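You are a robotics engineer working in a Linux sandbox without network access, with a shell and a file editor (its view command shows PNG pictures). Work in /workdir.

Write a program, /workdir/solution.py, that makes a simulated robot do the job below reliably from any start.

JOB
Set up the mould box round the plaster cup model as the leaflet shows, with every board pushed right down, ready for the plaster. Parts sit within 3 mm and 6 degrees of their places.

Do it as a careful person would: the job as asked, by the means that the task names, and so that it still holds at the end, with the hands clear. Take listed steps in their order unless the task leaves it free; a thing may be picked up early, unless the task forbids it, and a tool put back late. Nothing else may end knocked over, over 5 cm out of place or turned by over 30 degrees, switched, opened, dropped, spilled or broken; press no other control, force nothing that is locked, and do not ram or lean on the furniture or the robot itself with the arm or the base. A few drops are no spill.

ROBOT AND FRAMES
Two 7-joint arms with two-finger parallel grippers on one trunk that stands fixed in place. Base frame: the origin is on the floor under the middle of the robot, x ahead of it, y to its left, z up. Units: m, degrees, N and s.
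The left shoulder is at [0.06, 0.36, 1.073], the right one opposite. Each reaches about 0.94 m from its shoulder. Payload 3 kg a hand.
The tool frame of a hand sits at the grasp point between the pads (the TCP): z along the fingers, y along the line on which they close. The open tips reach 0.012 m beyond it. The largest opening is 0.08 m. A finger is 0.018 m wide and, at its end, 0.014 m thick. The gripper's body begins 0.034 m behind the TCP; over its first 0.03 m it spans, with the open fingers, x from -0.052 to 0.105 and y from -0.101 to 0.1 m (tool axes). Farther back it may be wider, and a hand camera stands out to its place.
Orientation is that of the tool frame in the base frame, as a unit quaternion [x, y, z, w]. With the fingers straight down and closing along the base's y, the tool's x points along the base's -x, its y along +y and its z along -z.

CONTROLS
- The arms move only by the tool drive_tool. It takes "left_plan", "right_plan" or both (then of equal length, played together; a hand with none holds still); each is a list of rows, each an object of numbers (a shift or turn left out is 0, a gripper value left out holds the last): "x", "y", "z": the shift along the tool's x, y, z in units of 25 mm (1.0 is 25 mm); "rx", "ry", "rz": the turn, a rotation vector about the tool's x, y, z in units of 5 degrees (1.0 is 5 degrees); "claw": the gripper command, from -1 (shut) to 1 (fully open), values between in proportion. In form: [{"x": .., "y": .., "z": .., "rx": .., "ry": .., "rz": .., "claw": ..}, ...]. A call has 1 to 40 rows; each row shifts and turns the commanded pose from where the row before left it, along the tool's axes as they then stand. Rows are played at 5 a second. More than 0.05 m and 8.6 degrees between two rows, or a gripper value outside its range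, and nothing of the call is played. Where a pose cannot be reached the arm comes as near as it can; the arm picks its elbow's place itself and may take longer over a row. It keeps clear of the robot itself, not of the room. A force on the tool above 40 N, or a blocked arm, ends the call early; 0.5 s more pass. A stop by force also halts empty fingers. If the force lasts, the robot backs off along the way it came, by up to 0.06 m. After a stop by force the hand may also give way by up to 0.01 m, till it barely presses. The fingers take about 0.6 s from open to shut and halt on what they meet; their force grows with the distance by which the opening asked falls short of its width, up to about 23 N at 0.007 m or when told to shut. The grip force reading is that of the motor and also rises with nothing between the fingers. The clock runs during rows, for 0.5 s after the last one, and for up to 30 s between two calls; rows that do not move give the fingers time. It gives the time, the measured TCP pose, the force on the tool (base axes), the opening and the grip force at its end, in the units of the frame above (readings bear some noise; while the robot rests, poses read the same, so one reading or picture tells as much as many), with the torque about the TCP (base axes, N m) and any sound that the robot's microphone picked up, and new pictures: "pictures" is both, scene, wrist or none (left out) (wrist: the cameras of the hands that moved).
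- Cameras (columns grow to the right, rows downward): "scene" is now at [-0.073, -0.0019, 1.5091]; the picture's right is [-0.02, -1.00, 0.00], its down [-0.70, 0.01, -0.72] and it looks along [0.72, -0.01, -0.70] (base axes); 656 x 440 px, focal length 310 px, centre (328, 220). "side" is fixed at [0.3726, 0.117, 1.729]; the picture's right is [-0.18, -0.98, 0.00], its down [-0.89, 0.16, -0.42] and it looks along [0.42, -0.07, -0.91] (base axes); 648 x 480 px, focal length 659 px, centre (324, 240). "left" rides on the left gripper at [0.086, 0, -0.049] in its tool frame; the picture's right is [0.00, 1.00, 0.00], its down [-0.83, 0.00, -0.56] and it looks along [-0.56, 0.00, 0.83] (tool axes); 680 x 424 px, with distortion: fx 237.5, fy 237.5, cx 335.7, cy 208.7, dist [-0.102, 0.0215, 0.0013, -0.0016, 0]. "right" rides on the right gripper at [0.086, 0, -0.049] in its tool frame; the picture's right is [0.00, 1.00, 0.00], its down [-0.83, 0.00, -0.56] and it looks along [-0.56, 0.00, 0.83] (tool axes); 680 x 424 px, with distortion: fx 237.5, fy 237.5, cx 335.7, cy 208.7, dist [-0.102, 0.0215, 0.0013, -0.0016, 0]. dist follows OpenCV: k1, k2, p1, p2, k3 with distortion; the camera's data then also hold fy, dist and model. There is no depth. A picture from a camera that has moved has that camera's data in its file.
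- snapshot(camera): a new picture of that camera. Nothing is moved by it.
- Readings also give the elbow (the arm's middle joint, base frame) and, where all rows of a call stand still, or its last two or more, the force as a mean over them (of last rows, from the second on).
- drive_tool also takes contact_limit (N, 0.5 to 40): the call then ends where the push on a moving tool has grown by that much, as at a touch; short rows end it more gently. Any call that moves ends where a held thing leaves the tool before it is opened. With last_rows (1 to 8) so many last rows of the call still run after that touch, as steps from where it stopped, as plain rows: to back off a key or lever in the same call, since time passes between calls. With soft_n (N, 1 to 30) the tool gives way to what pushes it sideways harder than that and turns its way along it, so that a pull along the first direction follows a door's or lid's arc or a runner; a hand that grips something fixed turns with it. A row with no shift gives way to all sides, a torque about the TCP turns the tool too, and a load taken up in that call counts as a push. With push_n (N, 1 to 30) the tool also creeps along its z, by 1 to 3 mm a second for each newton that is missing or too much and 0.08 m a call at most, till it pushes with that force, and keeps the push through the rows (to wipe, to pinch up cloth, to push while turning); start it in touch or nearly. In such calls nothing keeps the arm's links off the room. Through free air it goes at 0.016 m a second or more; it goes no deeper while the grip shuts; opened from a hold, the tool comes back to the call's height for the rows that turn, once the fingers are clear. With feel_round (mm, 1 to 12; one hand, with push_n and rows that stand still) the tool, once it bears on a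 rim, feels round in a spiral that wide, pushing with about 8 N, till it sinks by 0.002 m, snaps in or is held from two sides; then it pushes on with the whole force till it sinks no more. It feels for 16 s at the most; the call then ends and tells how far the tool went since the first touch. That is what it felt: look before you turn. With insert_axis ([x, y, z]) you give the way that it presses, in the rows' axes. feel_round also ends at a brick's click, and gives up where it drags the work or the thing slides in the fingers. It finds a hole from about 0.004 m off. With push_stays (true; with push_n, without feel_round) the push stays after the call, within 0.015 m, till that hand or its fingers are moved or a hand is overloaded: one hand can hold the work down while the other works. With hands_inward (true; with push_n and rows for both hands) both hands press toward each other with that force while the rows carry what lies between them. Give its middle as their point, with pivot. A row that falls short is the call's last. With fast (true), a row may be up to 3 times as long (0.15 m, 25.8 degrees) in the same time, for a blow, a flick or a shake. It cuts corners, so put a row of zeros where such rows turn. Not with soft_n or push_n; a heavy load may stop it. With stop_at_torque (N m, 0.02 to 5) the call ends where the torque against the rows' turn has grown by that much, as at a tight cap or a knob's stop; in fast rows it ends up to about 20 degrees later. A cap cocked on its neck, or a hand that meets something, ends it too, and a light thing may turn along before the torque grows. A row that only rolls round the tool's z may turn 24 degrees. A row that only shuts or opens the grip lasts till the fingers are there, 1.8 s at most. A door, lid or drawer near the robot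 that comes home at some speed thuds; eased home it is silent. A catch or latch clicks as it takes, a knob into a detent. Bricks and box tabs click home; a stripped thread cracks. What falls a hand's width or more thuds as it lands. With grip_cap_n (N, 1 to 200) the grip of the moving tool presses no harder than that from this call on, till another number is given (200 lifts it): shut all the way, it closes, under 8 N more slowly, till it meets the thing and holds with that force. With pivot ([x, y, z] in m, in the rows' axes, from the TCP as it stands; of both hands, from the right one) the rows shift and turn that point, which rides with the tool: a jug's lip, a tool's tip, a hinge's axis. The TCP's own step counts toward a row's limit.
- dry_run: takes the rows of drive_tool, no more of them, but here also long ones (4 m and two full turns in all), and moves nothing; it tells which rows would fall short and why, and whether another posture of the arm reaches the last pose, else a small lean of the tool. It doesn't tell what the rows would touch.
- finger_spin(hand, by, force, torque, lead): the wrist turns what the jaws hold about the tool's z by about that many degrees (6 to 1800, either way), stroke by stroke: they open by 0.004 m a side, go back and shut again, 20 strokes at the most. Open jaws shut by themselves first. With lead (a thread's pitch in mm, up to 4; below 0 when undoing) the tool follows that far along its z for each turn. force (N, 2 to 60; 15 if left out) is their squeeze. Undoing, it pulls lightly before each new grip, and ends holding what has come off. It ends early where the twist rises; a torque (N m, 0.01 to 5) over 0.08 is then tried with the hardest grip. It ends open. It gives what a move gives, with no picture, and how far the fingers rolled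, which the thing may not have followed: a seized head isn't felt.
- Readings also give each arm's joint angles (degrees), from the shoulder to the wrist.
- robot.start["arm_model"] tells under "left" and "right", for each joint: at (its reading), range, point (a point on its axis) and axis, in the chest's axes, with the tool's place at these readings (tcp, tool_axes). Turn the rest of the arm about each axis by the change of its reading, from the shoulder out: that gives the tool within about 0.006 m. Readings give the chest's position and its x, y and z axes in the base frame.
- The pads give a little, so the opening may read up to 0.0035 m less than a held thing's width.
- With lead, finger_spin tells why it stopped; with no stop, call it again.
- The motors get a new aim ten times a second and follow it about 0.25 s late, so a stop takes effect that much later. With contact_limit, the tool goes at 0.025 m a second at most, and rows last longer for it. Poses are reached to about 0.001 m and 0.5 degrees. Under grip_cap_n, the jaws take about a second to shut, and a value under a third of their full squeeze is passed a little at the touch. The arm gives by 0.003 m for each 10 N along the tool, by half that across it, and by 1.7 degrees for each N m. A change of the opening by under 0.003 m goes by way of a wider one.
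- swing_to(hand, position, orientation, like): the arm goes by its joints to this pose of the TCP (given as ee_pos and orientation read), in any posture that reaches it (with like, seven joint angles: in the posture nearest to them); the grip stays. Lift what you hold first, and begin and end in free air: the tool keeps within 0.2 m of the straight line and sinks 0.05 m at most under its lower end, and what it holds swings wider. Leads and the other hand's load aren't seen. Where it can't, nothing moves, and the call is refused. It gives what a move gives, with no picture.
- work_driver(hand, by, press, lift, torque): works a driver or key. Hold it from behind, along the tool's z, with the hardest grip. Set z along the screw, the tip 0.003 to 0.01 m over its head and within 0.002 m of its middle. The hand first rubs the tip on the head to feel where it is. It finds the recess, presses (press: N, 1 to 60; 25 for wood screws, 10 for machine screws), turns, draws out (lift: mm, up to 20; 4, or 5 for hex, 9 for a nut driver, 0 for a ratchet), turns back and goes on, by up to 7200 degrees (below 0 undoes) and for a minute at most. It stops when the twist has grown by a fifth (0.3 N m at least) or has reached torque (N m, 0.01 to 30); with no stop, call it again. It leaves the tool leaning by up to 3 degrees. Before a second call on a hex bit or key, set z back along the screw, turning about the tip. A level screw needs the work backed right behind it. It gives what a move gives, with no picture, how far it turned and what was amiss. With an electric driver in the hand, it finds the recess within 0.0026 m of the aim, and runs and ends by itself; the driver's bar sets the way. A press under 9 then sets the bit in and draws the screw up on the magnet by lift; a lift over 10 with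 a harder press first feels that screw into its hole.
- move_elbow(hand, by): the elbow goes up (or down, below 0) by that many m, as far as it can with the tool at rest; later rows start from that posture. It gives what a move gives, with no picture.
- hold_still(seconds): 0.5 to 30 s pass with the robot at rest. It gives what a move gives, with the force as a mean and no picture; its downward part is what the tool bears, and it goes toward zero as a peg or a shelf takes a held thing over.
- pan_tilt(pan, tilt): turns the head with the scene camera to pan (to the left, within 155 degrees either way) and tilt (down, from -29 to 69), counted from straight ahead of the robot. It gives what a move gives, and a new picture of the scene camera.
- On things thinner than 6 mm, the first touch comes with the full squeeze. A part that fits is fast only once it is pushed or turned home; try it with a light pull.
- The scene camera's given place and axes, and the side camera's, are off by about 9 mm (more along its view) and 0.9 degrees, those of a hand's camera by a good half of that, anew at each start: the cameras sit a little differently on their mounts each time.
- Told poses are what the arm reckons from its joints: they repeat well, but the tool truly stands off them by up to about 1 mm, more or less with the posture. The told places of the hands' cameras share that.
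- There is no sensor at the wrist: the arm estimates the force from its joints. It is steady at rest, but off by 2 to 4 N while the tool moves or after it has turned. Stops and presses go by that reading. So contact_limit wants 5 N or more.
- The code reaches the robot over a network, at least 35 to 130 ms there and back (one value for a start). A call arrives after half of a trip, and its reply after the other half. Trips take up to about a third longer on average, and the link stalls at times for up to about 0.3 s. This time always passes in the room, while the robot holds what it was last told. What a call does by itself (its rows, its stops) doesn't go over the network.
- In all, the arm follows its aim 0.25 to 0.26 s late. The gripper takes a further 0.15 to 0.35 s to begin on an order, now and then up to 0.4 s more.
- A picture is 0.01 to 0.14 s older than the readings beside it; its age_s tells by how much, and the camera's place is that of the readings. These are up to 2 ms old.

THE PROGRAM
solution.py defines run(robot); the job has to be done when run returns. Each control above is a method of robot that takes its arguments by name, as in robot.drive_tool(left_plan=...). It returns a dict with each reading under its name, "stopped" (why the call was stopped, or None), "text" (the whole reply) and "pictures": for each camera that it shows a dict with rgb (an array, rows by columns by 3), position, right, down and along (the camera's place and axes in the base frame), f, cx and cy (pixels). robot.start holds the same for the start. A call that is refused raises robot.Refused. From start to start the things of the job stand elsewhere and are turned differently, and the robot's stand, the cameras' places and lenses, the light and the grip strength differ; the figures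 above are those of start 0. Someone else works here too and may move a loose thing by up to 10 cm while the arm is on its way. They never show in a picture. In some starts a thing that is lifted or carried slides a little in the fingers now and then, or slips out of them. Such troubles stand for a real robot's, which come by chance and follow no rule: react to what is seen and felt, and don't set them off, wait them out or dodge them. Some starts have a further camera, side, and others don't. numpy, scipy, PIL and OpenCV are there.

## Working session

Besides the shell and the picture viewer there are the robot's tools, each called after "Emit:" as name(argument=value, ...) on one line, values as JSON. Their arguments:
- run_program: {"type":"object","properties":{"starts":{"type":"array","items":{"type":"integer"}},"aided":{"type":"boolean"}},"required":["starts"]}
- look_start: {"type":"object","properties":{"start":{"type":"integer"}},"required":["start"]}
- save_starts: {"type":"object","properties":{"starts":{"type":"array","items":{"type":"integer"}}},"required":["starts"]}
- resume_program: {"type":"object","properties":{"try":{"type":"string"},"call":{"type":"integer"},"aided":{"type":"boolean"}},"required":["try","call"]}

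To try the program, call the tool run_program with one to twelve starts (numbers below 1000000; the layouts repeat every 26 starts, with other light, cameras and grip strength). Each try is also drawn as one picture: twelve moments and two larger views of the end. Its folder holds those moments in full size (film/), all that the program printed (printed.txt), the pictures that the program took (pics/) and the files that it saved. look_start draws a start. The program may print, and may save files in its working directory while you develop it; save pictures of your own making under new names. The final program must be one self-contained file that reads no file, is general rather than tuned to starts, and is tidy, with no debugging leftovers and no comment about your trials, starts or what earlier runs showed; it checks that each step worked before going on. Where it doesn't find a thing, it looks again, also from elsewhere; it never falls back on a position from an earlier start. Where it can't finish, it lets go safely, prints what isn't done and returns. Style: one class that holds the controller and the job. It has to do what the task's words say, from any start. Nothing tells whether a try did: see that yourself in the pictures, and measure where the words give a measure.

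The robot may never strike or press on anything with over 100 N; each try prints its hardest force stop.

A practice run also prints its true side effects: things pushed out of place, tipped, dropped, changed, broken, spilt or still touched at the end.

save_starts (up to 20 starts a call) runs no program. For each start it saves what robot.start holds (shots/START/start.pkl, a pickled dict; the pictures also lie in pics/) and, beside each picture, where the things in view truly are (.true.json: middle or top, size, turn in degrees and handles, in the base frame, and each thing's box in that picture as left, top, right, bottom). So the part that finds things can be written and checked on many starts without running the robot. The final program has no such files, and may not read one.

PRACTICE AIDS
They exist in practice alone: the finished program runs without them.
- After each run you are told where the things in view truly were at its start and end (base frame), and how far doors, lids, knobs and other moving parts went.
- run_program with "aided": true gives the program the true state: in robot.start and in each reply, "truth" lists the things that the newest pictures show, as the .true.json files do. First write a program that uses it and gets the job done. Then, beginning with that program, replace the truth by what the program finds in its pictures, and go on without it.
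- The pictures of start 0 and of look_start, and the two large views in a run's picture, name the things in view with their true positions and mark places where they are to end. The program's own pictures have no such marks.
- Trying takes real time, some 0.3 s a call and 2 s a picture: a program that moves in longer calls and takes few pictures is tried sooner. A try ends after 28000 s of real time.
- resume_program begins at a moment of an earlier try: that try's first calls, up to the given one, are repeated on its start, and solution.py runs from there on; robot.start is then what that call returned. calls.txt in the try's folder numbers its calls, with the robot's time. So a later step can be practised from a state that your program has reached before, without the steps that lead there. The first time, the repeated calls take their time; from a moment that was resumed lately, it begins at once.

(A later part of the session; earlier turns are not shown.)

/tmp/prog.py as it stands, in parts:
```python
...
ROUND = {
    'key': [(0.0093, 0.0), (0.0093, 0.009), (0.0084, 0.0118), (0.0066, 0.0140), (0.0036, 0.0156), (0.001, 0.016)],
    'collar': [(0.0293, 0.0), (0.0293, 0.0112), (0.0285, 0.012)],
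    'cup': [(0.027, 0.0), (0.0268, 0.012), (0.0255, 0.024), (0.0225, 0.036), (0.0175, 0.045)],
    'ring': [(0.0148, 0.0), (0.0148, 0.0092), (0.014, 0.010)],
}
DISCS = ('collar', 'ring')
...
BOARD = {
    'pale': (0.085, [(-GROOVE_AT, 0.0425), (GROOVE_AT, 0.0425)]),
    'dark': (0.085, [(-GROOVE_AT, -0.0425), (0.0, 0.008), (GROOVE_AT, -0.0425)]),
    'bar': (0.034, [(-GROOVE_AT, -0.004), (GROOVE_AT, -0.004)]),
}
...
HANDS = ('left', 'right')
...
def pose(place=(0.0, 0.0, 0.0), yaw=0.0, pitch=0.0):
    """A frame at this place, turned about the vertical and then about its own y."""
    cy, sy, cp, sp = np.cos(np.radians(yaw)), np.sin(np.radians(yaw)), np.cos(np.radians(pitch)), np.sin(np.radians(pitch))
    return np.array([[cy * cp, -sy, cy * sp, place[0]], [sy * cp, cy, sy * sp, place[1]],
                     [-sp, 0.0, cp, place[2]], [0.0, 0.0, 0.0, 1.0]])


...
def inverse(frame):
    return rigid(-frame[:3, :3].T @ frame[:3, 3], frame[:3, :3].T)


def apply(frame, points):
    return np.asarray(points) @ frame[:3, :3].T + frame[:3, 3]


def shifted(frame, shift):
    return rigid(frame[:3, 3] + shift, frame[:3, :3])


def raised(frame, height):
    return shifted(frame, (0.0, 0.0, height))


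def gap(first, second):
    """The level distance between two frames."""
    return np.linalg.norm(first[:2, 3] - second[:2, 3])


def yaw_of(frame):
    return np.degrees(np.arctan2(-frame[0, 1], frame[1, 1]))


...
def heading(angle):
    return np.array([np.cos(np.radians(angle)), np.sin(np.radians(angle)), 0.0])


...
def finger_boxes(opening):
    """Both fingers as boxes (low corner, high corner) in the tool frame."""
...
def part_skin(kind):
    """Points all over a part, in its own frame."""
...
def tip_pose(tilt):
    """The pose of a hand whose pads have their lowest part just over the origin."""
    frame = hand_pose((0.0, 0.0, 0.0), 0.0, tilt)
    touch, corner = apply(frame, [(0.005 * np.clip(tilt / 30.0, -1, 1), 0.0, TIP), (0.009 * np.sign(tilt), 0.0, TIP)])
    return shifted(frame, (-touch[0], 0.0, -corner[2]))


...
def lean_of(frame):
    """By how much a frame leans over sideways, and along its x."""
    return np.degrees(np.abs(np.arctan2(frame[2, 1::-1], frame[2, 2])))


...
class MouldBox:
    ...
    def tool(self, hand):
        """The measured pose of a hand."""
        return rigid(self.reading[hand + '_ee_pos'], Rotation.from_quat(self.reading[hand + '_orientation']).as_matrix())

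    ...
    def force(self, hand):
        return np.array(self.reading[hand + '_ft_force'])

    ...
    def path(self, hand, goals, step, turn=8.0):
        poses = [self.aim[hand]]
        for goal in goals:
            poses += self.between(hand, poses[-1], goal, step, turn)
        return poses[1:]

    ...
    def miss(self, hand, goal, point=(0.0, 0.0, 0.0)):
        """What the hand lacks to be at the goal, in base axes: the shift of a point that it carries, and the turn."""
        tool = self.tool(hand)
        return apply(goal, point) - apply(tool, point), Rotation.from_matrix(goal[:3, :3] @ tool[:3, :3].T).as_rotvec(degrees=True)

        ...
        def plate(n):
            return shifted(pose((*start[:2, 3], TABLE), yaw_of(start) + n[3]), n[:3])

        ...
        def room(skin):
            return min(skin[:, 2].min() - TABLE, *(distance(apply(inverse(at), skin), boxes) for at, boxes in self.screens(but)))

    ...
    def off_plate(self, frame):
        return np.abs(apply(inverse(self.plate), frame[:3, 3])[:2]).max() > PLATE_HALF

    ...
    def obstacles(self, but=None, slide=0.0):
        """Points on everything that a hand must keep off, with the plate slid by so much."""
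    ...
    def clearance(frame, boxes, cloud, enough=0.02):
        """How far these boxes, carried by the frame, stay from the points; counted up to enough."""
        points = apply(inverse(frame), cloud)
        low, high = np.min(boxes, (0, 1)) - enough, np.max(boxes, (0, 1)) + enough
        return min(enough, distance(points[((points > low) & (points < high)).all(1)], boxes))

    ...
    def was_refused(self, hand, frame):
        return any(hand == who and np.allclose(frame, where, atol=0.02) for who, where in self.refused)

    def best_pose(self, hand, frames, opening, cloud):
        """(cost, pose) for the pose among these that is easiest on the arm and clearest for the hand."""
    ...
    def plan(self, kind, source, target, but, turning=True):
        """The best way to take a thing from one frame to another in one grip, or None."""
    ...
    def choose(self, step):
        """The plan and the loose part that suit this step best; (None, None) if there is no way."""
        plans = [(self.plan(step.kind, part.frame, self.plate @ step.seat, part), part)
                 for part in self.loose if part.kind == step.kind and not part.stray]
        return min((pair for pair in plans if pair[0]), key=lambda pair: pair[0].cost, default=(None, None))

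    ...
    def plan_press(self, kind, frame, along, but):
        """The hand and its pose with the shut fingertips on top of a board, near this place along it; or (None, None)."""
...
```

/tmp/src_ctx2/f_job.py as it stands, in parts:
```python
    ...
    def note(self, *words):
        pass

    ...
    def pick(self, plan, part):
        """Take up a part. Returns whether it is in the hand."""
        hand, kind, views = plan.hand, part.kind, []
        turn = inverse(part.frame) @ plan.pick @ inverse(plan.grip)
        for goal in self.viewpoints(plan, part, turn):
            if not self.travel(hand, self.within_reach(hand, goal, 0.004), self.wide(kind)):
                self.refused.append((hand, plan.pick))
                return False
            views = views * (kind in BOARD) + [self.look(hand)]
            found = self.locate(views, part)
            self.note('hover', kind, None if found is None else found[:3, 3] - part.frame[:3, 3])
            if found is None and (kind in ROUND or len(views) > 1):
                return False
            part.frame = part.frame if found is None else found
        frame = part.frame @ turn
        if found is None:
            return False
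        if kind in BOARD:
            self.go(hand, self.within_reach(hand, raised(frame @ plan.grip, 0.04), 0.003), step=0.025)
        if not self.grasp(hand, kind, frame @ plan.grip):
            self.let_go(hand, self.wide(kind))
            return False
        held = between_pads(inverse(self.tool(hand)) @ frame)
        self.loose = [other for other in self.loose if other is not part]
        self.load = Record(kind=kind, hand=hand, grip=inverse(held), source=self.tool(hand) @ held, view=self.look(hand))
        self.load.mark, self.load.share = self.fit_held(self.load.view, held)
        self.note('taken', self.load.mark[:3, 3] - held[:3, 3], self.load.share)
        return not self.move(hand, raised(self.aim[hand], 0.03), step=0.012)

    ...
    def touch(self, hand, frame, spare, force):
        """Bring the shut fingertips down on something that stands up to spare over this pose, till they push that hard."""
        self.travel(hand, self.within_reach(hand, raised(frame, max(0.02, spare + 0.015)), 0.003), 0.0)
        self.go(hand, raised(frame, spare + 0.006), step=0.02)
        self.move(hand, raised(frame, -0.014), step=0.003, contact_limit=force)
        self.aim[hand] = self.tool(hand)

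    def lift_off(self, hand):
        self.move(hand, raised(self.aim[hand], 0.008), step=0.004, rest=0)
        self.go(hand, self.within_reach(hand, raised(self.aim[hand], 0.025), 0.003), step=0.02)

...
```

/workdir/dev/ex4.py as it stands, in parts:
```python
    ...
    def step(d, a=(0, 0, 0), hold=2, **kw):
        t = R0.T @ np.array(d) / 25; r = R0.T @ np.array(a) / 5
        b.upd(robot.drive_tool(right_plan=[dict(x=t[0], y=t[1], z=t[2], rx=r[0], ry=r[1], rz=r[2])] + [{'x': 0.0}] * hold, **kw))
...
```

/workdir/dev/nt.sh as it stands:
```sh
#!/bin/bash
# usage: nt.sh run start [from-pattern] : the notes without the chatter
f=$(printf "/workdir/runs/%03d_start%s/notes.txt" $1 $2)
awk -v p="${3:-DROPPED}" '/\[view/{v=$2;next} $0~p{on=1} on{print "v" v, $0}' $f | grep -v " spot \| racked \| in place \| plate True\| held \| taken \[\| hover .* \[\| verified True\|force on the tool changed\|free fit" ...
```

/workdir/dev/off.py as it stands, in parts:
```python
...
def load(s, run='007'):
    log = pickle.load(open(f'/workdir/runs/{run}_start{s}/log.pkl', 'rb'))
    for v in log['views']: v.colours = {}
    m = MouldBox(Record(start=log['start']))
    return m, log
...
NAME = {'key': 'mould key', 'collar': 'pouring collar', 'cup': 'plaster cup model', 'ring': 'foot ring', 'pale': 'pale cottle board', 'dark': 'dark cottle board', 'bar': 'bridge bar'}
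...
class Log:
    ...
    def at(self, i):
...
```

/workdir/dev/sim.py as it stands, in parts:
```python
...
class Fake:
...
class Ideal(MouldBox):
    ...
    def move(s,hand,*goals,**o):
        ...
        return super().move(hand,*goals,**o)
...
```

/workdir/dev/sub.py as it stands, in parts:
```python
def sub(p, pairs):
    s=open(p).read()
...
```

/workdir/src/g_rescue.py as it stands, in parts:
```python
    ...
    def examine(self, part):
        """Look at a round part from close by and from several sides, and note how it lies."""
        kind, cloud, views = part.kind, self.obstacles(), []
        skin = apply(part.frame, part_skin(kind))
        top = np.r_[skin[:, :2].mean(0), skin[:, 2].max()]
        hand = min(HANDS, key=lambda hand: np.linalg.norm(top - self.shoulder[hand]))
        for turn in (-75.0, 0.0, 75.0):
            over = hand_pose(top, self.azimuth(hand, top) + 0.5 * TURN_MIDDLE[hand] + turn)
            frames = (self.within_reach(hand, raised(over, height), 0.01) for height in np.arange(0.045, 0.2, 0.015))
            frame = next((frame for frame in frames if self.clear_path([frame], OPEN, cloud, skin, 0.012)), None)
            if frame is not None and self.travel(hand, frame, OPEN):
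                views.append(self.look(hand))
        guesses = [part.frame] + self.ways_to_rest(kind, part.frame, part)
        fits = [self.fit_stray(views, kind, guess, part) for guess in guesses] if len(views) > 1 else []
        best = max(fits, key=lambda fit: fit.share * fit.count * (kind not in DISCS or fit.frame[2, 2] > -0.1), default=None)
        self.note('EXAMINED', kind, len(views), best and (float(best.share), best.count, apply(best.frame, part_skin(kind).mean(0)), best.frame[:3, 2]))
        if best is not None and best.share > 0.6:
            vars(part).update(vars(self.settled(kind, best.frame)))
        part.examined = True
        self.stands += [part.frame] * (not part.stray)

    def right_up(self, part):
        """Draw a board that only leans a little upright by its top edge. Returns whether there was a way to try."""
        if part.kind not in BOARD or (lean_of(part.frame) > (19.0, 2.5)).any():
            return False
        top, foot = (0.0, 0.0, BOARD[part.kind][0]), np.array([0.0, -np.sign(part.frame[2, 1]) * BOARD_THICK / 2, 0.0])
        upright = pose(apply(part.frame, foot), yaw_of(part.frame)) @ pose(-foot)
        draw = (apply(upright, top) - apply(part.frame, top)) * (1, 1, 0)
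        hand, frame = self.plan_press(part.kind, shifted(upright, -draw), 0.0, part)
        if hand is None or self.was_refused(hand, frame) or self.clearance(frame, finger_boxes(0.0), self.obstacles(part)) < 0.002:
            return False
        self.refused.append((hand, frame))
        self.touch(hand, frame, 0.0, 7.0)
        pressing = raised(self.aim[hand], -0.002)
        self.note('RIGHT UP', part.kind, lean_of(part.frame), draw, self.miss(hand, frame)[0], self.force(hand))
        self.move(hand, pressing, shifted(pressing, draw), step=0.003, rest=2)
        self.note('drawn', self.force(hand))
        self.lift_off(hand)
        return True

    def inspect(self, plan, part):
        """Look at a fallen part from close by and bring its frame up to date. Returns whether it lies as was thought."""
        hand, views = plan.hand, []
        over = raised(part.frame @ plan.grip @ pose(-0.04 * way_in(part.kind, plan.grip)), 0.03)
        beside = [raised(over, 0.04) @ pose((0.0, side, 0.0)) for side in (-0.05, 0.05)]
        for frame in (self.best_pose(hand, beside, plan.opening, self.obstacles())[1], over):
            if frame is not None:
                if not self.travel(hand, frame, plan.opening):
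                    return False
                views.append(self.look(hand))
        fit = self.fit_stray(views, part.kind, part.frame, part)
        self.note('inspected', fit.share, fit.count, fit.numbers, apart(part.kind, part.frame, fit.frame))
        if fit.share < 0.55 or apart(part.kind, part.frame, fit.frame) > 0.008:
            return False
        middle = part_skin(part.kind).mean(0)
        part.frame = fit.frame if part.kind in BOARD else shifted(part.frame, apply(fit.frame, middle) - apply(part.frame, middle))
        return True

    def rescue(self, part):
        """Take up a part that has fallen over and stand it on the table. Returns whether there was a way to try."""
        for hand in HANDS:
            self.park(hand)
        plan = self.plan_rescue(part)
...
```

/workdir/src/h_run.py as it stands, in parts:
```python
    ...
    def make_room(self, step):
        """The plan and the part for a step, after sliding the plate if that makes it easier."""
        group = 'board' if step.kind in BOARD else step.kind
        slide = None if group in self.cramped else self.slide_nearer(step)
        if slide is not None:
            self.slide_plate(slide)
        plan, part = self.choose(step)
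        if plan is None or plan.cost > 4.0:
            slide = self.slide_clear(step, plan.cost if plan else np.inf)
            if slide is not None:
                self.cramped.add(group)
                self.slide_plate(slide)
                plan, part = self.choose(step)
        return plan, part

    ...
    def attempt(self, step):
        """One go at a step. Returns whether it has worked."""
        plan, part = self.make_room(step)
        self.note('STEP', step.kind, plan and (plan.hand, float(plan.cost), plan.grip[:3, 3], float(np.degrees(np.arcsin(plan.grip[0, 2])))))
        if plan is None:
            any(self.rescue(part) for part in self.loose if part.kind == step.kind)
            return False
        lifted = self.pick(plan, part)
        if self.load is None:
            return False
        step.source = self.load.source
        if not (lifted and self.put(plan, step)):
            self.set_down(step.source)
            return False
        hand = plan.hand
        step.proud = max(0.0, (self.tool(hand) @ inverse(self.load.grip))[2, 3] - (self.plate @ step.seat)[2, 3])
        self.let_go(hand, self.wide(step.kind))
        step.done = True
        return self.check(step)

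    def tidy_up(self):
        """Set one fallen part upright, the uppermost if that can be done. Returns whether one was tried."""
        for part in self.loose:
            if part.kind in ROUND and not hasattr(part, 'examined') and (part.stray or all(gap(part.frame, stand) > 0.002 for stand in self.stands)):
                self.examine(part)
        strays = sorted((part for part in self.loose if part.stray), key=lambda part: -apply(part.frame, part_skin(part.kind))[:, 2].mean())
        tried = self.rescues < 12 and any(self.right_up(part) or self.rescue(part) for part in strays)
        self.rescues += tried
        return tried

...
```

```bash
cd /workdir/dev && sed -i 's/OPEN, cloud, skin, 0.012)/OPEN, cloud, skin, 0.009)/' ../src/g_rescue.py && for s in 165 170; do echo == $s; grep -n "calibrated" ../runs/019_start$s/notes.txt | cut -c1-150; done; python - <<'E'
from off import *
for s,idx in ((165,[19,24,28,29,30,31,36,39,41,42,45,50,51]),(170,[19,24,26,28,29,30,40,41,47,48,53,54])):
    L=Log(19,s)
    for i in idx:
        e=L.log[i]; m,v=L.at(i); T=e['truth']
        pl=[t for t in T if t['name']=='casting plate']
        ks=[(t['centre'],t['tilt']) for t in T if t['name']=='mould key' and np.linalg.norm(np.array(t['centre'])-v.tool[:3,3])<.08]
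        held=m.load and apply(v.tool@inverse(m.load.grip),(0,0,.008))
        print(s,i,v.camera[0],'plate',m.plate[:2,3],round(yaw_of(m.plate),1),pl and (pl[0]['centre'],pl[0]['yaw']),'held',held,ks)
E
```

```text
== 165
6:  28   30.4 calibrated right True [0.7868 0.093  0.7399] 7.3001
12:  61   71.8 calibrated left True [0.7873 0.0941 0.7402] 7.4626
== 170
6:  27   26.9 calibrated right True [0.7752 0.0875 0.7398] 0.1474
12:  59   65.0 calibrated left True [0.7763 0.0875 0.7401] 0.0910
165 19 l plate [0.7404 0.1002] 10.2 ([0.739, 0.099, 0.769], -80.0) held None [([0.716, 0.245, 0.748], 0)]
165 24 l plate [0.7404 0.1002] 10.2 ([0.805, 0.076, 0.769], -80.0) held None []
165 28 l plate [0.7473 0.1049] 14.5 ([0.746, 0.104, 0.769], -75.0) held None [([0.716, 0.245, 0.748], 0)]
165 29 l plate [0.7473 0.1049] 14.5 ([0.746, 0.104, 0.769], -75.0) held None [([0.717, 0.245, 0.748], 0)]
165 30 l plate [0.7473 0.1049] 14.5 ([0.746, 0.104, 0.769], -75.0) held [0.7934 0.0778 0.8265] [([0.793, 0.077, 0.826], 0)]
165 31 l plate [0.7474 0.1044] 14.5 ([0.746, 0.104, 0.769], -75.0) held [0.7936 0.0768 0.7855] [([0.793, 0.077, 0.785], 0)]
165 36 l plate [0.7475 0.1044] 14.6 ([0.746, 0.104, 0.769], -75.0) held [0.7949 0.0772 0.7853] [([0.794, 0.077, 0.785], 0)]
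165 39 l plate [0.7472 0.1043] 14.7 ([0.746, 0.104, 0.769], -75.0) held None [([0.815, 0.277, 0.748], 0)]
165 41 l plate [0.7472 0.1043] 14.7 ([0.746, 0.104, 0.769], -75.0) held [0.7736 0.1508 0.8262] [([0.773, 0.15, 0.826], 0)]
165 42 l plate [0.7474 0.1047] 14.6 ([0.746, 0.104, 0.769], -75.0) held [0.7741 0.1508 0.7853] [([0.773, 0.15, 0.786], 0), ([0.791, 0.077, 0.772], 0)]
165 45 l plate [0.7471 0.1049] 14.5 ([0.746, 0.104, 0.769], -75.0) held [0.7747 0.1487 0.7859] [([0.774, 0.148, 0.786], 0), ([0.791, 0.077, 0.772], 0)]
165 50 l plate [0.7472 0.1047] 14.6 ([0.746, 0.104, 0.769], -75.0) held [0.7203 0.0592 0.8275] [([0.719, 0.059, 0.828], 0)]
165 51 l plate [0.7472 0.1047] 14.5 ([0.746, 0.104, 0.769], -75.0) held [0.7205 0.0593 0.7864] [([0.791, 0.077, 0.772], 0), ([0.72, 0.059, 0.786], 0)]
170 19 l plate [0.7599 0.1038] 0.2 ([0.76, 0.104, 0.769], -90.0) held None [([0.743, 0.212, 0.748], 0), ([0.805, 0.223, 0.748], 0), ([0.856, 0.285, 0.748], 0)]
170 24 l plate [0.7599 0.1038] 0.2 ([0.76, 0.104, 0.769], -90.0) held None []
170 26 l plate [0.7603 0.1038] 0.2 ([0.76, 0.104, 0.769], -90.0) held None [([0.856, 0.285, 0.748], 0)]
170 28 l plate [0.7603 0.1038] 0.2 ([0.76, 0.104, 0.769], -90.0) held [0.7973 0.0661 0.8266] [([0.797, 0.066, 0.827], 0)]
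170 29 l plate [0.7602 0.1038] 0.4 ([0.76, 0.104, 0.769], -90.0) held [0.7975 0.0662 0.7864] [([0.798, 0.065, 0.786], 2)]
170 30 l plate [0.7603 0.104 ] 0.3 ([0.76, 0.104, 0.769], -90.0) held [0.7982 0.0664 0.7858] [([0.798, 0.065, 0.786], 3)]
170 40 l plate [0.7597 0.1036] 0.2 ([0.76, 0.104, 0.769], -90.0) held [0.7965 0.0666 0.8269] [([0.796, 0.066, 0.827], 1)]
170 41 l plate [0.7598 0.1039] 0.4 ([0.76, 0.104, 0.769], -90.0) held [0.7968 0.0667 0.7854] [([0.796, 0.067, 0.785], 0)]
170 47 l plate [0.7603 0.1037] 0.3 ([0.76, 0.104, 0.769], -90.0) held [0.797  0.1414 0.827 ] [([0.797, 0.142, 0.827], 1)]
170 48 l plate [0.7596 0.1039] 0.2 ([0.76, 0.104, 0.769], -90.0) held [0.7966 0.1418 0.7855] [([0.796, 0.142, 0.786], 1), ([0.797, 0.067, 0.772], 0)]
170 53 l plate [0.7603 0.1037] 0.2 ([0.76, 0.104, 0.769], -90.0) held [0.7215 0.0653 0.827 ] [([0.724, 0.071, 0.829], 90)]
170 54 l plate [0.7602 0.1038] 0.3 ([0.76, 0.104, 0.769], -90.0) held [0.7223 0.0667 0.7863] [([0.724, 0.073, 0.788], 90), ([0.797, 0.067, 0.772], 0)]
```

```bash
cd /workdir/dev && for s in 164 166 171 200; do echo "=== $s"; ./nt.sh 19 $s DROPPED 170 | grep -v "elbow\|PUSH\| slid \|survey {} \[[^]]*\] \[\]\|STEP\|grasp\|onward\|EXAMINED [a-z]* 0" | tail -22; done; python - <<'E'
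from off import *
for s in list(range(163,174))+[200]:
    L=Log(19,s); seen=[]
    notes=open(f'/workdir/runs/019_start{s}/notes.txt').read().split('\n'); v=0
    for ln in notes:
        if '[view' in ln: v=int(ln.split()[1])
        if 'DROPPED' in ln:
            kind=ln.split()[3]; before=[t['centre'] for e in L.log[max(0,v-25):v-2] for t in e['truth'] if t['name']==NAME[kind]]
            T={tuple(t['centre']):t for e in L.log[v+1:v+6] for t in e['truth'] if t['name']==NAME[kind]}
            m,_=L.at(min(v+5,len(L.log)-1))
            T=[t for c,t in T.items() if kind!='key' or (all(np.linalg.norm(np.array(c)-b)>.0015 for b in before) and abs(c[2]-.772)>.0005 or t['tilt']>3)]
            print(s,'v',v,kind,[(apply(inverse(m.plate),t['centre']).round(3).tolist(),t['tilt']) for t in T[-1:]])
E
```

```text
=== 164
v28 140 194.8 DROPPED key 5 9 [0.781 0.104 0.832]
v33 155 213.6 stray fits key [(0.96, 226)]
v49 215 310.5 DROPPED key 4 12 [0.768 0.176 0.834]
v63 263 390.7 DROPPED collar 6 12 [0.750 0.096 0.832]
v69 280 423.2 hover collar None
v75 296 453.9 hover collar None
v81 312 482.6 hover collar None
v87 329 513.2 hover collar None
v93 346 543.7 hover collar None
v99 362 574.4 hover collar None
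v105 378 604.6 hover collar None
v111 395 636.4 hover collar None
=== 166
v36 160 212.9 DROPPED key 3 13 [0.801 0.223 0.833]
v51 214 293.1 DROPPED key 1 10 [0.772 0.191 0.833]
v68 287 392.6 set down [-0.000 0.000 0.000]
v85 362 491.6 set down [-0.000 0.000 0.000]
v98 402 551.0 stray fits key [(0.88, 208)]
v98 402 551.0 stray fits key [(0.85, 205)]
v98 402 551.0 survey {} [0.794 0.095] [('key', ([0.735, 0.211, 0.749]), ([-0.891, -0.010, -0.453])), ('key', ([0.712, 0.215, 0.750]), ([-0.683, -0.697 , 0.216]))]
v98 403 573.5 RESCUE key None
v98 403 573.5 RESCUE key None
v103 414 585.6 stray fits key [(0.89, 214)]
v103 414 585.6 stray fits key [(0.88, 149)]
v103 414 585.6 survey {} [0.794 0.095] [('key', ([0.712, 0.211, 0.752]), ([-0.498, -0.862, -0.090])), ('key', ([0.740, 0.219, 0.744 ]), ([ 0.880, -0.461, 0.108]))]
v103 415 608.5 RESCUE key None
v103 415 608.5 RESCUE key None
=== 171
v33 153 198.5 stray fits key [(0.86, 144)]
v33 153 198.5 stray fits key [(0.93, 133)]
v33 153 198.5 survey {} [0.750 0.101] [('key', ([0.808, 0.216, 0.747]), ([0.919, 0.292, 0.263])), ('key', ([0.797, 0.214, 0.740]), ([-0.009, 0.074, 0.997]))]
v33 154 217.9 RESCUE key None
v33 154 217.9 RESCUE key None
v40 184 261.1 RESCUE key None
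v40 184 261.1 RESCUE key None
v45 196 274.7 stray fits key [(0.81, 135)]
v45 196 274.7 stray fits key [(0.94, 145)]
v45 196 274.7 survey {} [0.750 0.100] [('key', ([0.807, 0.216 , 0.747]), ([-0.930, 0.255, 0.262])), ('key', ([0.797, 0.213, 0.740]), ([ 0.026, -0.092, 0.995]))]
v45 197 299.1 RESCUE key None
v45 197 299.1 RESCUE key None
v50 208 311.3 stray fits key [(0.86, 142)]
v50 208 311.3 stray fits key [(0.94, 137)]
v50 208 311.3 survey {} [0.750 0.101] [('key', ([0.808 , 0.216, 0.747 ]), ([-0.912, -0.294, 0.283])), ('key', ([0.797, 0.214, 0.740]), ([ 0.092, -0.033, 0.995]))]
v50 210 334.5 RESCUE key None
v50 210 334.5 RESCUE key None
v55 221 346.6 stray fits key [(0.85, 141)]
v55 221 346.6 stray fits key [(0.94, 146)]
v55 221 346.6 survey {} [0.750 0.101] [('key', ([0.807, 0.216, 0.747]), ([0.395, 0.884, 0.247])), ('key', ([0.797, 0.214, 0.740]), ([-0.077, 0.007, 0.997 ]))]
v55 222 367.6 RESCUE key None
v55 222 367.6 RESCUE key None
=== 200
v77 515 657.5 DROPPED collar 5 12 [ 0.737 -0.057 0.835]
v91 590 759.4 DROPPED cup 3 10 [ 0.692 -0.028 0.838]
v105 670 858.2 DROPPED ring 8 13 [ 0.687 -0.092 0.863]
v110 699 885.0 stray fits ring [(0.83, 110)]
v110 699 885.0 slide cup top [ 0. -0.024 0. ] ('right', 0.001)
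v113 721 923.7 hover ring None
v118 748 948.5 stray fits ring [(0.81, 106)]
v118 748 948.5 survey {} [ 0.686 -0.106] [('ring', ([ 0.677, -0.063, 0.764]), ([-0.094, -0.043, 0.994]))]
v118 753 966.1 RESCUE ring None
v123 775 988.1 stray fits ring [(0.78, 69)]
v123 775 988.1 survey {'ring': 1} [ 0.686 -0.106] []
v128 791 1015.8 stray fits ring [(0.85, 228)]
v128 791 1015.8 slide cup top [ 0. -0.024 0. ] ('right', 0.201)
v131 816 1068.9 hover ring None
v136 842 1092.3 stray fits ring [(0.77, 72)]
v136 842 1092.3 survey {'ring': 1} [ 0.686 -0.124] []
v141 859 1120.9 stray fits ring [(0.86, 169)]
v141 859 1120.9 survey {} [ 0.686 -0.123] [('ring', ([ 0.678, -0.080, 0.764]), ([-0.084, 0.103 , 0.991]))]
v141 862 1144.8 RESCUE ring None
v146 874 1157.1 stray fits ring [(0.77, 83)]
v146 874 1157.1 survey {} [ 0.686 -0.124] [('ring', ([ 0.683, -0.080, 0.759]), ([ 0.017, -0.521, 0.853]))]
v146 877 1175.4 RESCUE ring None
163 v 26 key [([-0.008, 0.16, 0.009], 90)]
163 v 60 key [([-0.081, -0.2, 0.008], 168)]
164 v 28 key []
164 v 49 key [([0.077, 0.143, 0.008], 0)]
164 v 63 collar [([0.02, 0.114, 0.018], 27)]
165 v 19 key []
165 v 55 key []
166 v 36 key [([-0.007, 0.171, 0.008], 0)]
166 v 51 key [([-0.126, 0.241, 0.009], 90)]
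167 v 26 key []
167 v 47 key []
167 v 70 collar [([-0.079, 0.191, 0.006], 0)]
167 v 84 cup [([-0.152, 0.08, 0.026], 0)]
167 v 98 ring [([-0.118, 0.012, 0.004], 0)]
168 v 28 key [([0.07, 0.157, 0.008], 0)]
168 v 56 key [([0.096, 0.192, 0.008], 0)]
168 v 70 collar [([-0.023, 0.052, 0.04], 21)]
168 v 91 cup [([-0.133, 0.023, 0.026], 0)]
168 v 105 ring [([-0.117, -0.065, 0.005], 0)]
169 v 19 key []
169 v 60 key []
169 v 74 collar [([-0.051, 0.061, 0.038], 17)]
169 v 95 cup [([-0.062, -0.002, 0.05], 0)]
169 v 118 ring [([-0.132, -0.066, 0.005], 0)]
170 v 19 key [([0.101, 0.119, 0.009], 90)]
171 v 28 key [([0.083, 0.105, 0.009], 90)]
172 v 19 key []
172 v 49 key [([0.153, 0.114, 0.008], 0)]
172 v 63 collar [([-0.031, 0.034, 0.042], 25)]
172 v 84 cup [([-0.049, -0.002, 0.057], 18)]
172 v 106 ring [([-0.157, -0.059, 0.005], 0)]
173 v 28 key [([0.017, -0.004, 0.033], 86)]
200 v 30 key []
200 v 62 key [([0.057, 0.132, 0.008], 0)]
200 v 77 collar [([-0.063, 0.123, 0.006], 0)]
200 v 91 cup [([-0.161, 0.007, 0.026], 0)]
200 v 105 ring [([-0.044, -0.01, 0.029], 0)]
```

```bash
cd /workdir/dev && cat > /tmp/ed3.py <<'E'
import sys; sys.path.insert(0,'/workdir/dev')
from sub import sub
sub('../src/g_rescue.py',[
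('''        hand, frame = self.plan_press(part.kind, shifted(upright, -draw), 0.0, part)
        if hand is None or self.was_refused(hand, frame) or self.clearance(frame, finger_boxes(0.0), self.obstacles(part)) < 0.002:
            return False
        self.refused.append((hand, frame))
        self.touch(hand, frame, 0.0, 7.0)
        pressing = raised(self.aim[hand], -0.002)
        self.note('RIGHT UP', part.kind, lean_of(part.frame), draw, self.miss(hand, frame)[0], self.force(hand))
        self.move(hand, pressing, shifted(pressing, draw), step=0.003, rest=2)
        self.note('drawn', self.force(hand))
        self.lift_off(hand)
        return True
''','''        hand, frame = self.plan_press(part.kind, shifted(upright, -draw), 0.0, part)
        if hand is None or self.was_refused(hand, frame) or self.clearance(frame, finger_boxes(0.0), self.obstacles(part)) < 0.002:
            return False
        self.note('RIGHT UP', part.kind, lean_of(part.frame), draw)
        self.drag(hand, frame, draw)
        return True

    def draw_out(self, part):
        """Draw a round part that can't be gripped where it lies to where there is more room. Returns whether there was a way to try."""
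        if part.kind not in ROUND:
            return False
        skin, cloud = apply(part.frame, part_skin(part.kind)), self.obstacles(part)
        beside = KDTree(cloud[cloud[:, 2] > skin[:, 2].min() + 0.003])
        draw = max((0.03 * heading(yaw) for yaw in range(0, 360, 15)),
                   key=lambda draw: sum(beside.query(skin + share * draw)[0].min() / share for share in (0.2, 0.5, 1.0)))
        top = np.r_[skin[:, :2].mean(0), skin[:, 2].max()] + 0.2 * draw * (part.kind in DISCS)
        frames = [pose(top, yaw) @ tip_pose(tilt) for yaw, tilt in product(range(0, 360, 20), (0, 15, -20))]
        passed = np.vstack([cloud - share * draw for share in (0.0, 0.5, 1.0)])
        cost, frame, hand = min(((*self.best_pose(hand, frames, 0.0, passed), hand) for hand in HANDS), key=lambda choice: choice[0])
        self.note('DRAW OUT', part.kind, draw, cost)
        if frame is not None:
            self.drag(hand, frame, draw)
        return frame is not None

    def drag(self, hand, frame, draw):
        """Rest the shut fingertips on a part at this pose, and draw it along."""
        self.refused.append((hand, frame))
        self.touch(hand, frame, 0.0, 7.0)
        pressing = raised(self.aim[hand], -0.002)
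        self.note('touched', self.miss(hand, frame)[0], self.force(hand))
        self.move(hand, pressing, shifted(pressing, draw), step=0.003, rest=2)
        self.note('drawn', self.force(hand))
        self.lift_off(hand)
''')])
sub('../src/h_run.py',[
("any(self.right_up(part) or self.rescue(part) for part in strays)","any(self.right_up(part) or self.rescue(part) or self.draw_out(part) for part in strays)"),
("any(self.rescue(part) for part in self.loose if part.kind == step.kind)","any(self.rescue(part) or self.draw_out(part) for part in self.loose if part.kind == step.kind)"),
('''        group = 'board' if step.kind in BOARD else step.kind
''','''        group = 'board' if step.kind in BOARD else step.kind
        if any(not self.off_plate(part.frame) for part in self.loose):
            return self.choose(step)
'''),
])
sub('../src/f_job.py',[
('''        turn = inverse(part.frame) @ plan.pick @ inverse(plan.grip)
''','''        turn = inverse(part.frame) @ plan.pick @ inverse(plan.grip)
        self.stands = [stand for stand in self.stands if gap(stand, part.frame) > 0.004]
'''),
])
E
python /tmp/ed3.py && cat > t61.py <<'E'
from sim import *
class R(Ideal):
    def fit_stray(s,views,kind,guess,but=None): return Record(frame=guess,share=.9,count=200,numbers=np.zeros(6))
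    def set_fingers(s,hand,opening):
        s.robot.width=s.next_width or 0; super().set_fingers(hand,opening); s.robot.width=0
    def plan_rescue(s,part):
        p=super().plan_rescue(part); s.next_width=p and p.width
        return p
for st,i in ((200,119),(200,142),(171,34),(166,99),(164,69)):
    L=Log(19,st); m,_=L.at(i); j=R(Fake(L.start))
    for k,v in vars(m).items():
        if k not in ('robot','reading','aim','load','refused'): setattr(j,k,copy.copy(v))
    for p in j.loose: vars(p).pop('examined',0)
    j.note=lambda *w: print('  ',*w); j.next_width=0
    print('=====',st,i); j.tidy_up()
E
python t61.py | cut -c1-200; grep -n "off_plate" ../src/*.py; python vw.py 19 200 3 1.5 110@160,20,520,260 113@160,60,520,300 131@160,60,520,300; grep -A3 "STEP ring" ../runs/019_start200/notes.txt | tail -12 | cut -c1-200
```

```text
===== 200 119
   EXAMINED ring 3 (0.9, 200, array([ 0.6781, -0.0633,  0.7698]), array([0.1006, 0.0273, 0.9946]))
   RESCUE ring None
   DRAW OUT ring [0.0078 0.029  0.    ] 1.4803601580286596e-05
   touched [0.    0.    0.014] [0 0 0]
   drawn [0 0 0]
===== 200 142
   EXAMINED ring 3 (0.9, 200, array([ 0.6793, -0.0801,  0.7691]), array([0.1329, 0.0115, 0.9911]))
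   RESCUE ring None
   DRAW OUT ring [0.0078 0.029  0.    ] 2.8814582870771667e-08
   touched [-0.     0.     0.014] [0 0 0]
   drawn [0 0 0]
===== 171 34
   EXAMINED key 3 (0.9, 200, array([0.8153, 0.2196, 0.7496]), array([0.8871, 0.3792, 0.2632]))
   EXAMINED key 3 (0.9, 200, array([0.7978, 0.2136, 0.7488]), array([-0.0208, -0.0719,  0.9972]))
   RESCUE key None
   DRAW OUT key [0.0212 0.0212 0.    ] 0.03264164964076471
   touched [ 0.    -0.     0.014] [0 0 0]
   drawn [0 0 0]
===== 166 99
   EXAMINED key 3 (0.9, 200, array([0.7424, 0.2119, 0.7457]), array([ 0.8914,  0.0054, -0.4532]))
   EXAMINED key 3 (0.9, 200, array([0.7199, 0.2119, 0.7524]), array([ 0.8697, -0.4437,  0.2163]))
   RESCUE key None
   DRAW OUT key [-0.029   0.0078  0.    ] 6.972261818063147e-05
   touched [-0.     0.     0.014] [0 0 0]
   drawn [0 0 0]
===== 164 69
../src/d_find.py:163:            return self.off_plate(frame) and all(gap(frame, part.frame) > 0.1 or abs((inverse(part.frame) @ frame)[1, 3]) > 0.02
../src/d_find.py:285:    def off_plate(self, frame):
../src/d_find.py:319:            found = [Record(kind=kind, frame=fit.frame, stray=False) for fit in self.find_round(views, kind) if self.off_plate(fit.frame)]
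../src/h_run.py:7:        if any(not self.off_plate(part.frame) for part in self.loose):
 657  840.9 hover ring [0.0003 0.0003 0.    ]
      [view 104 call 661]
--
 717  920.0 STEP ring ('right', 0.5773630700460748, ([0.0004, 0.    , 0.0154]), -10.000000000000007)
      [view 113 call 721]
 721  923.7 hover ring None
      [view 114 call 730]
--
 811 1064.0 STEP ring ('right', 0.4009564010224964, ([0.0004, 0.    , 0.0154]), -10.000000000000007)
      [view 131 call 816]
 816 1068.9 hover ring None
      [view 132 call 824]
```

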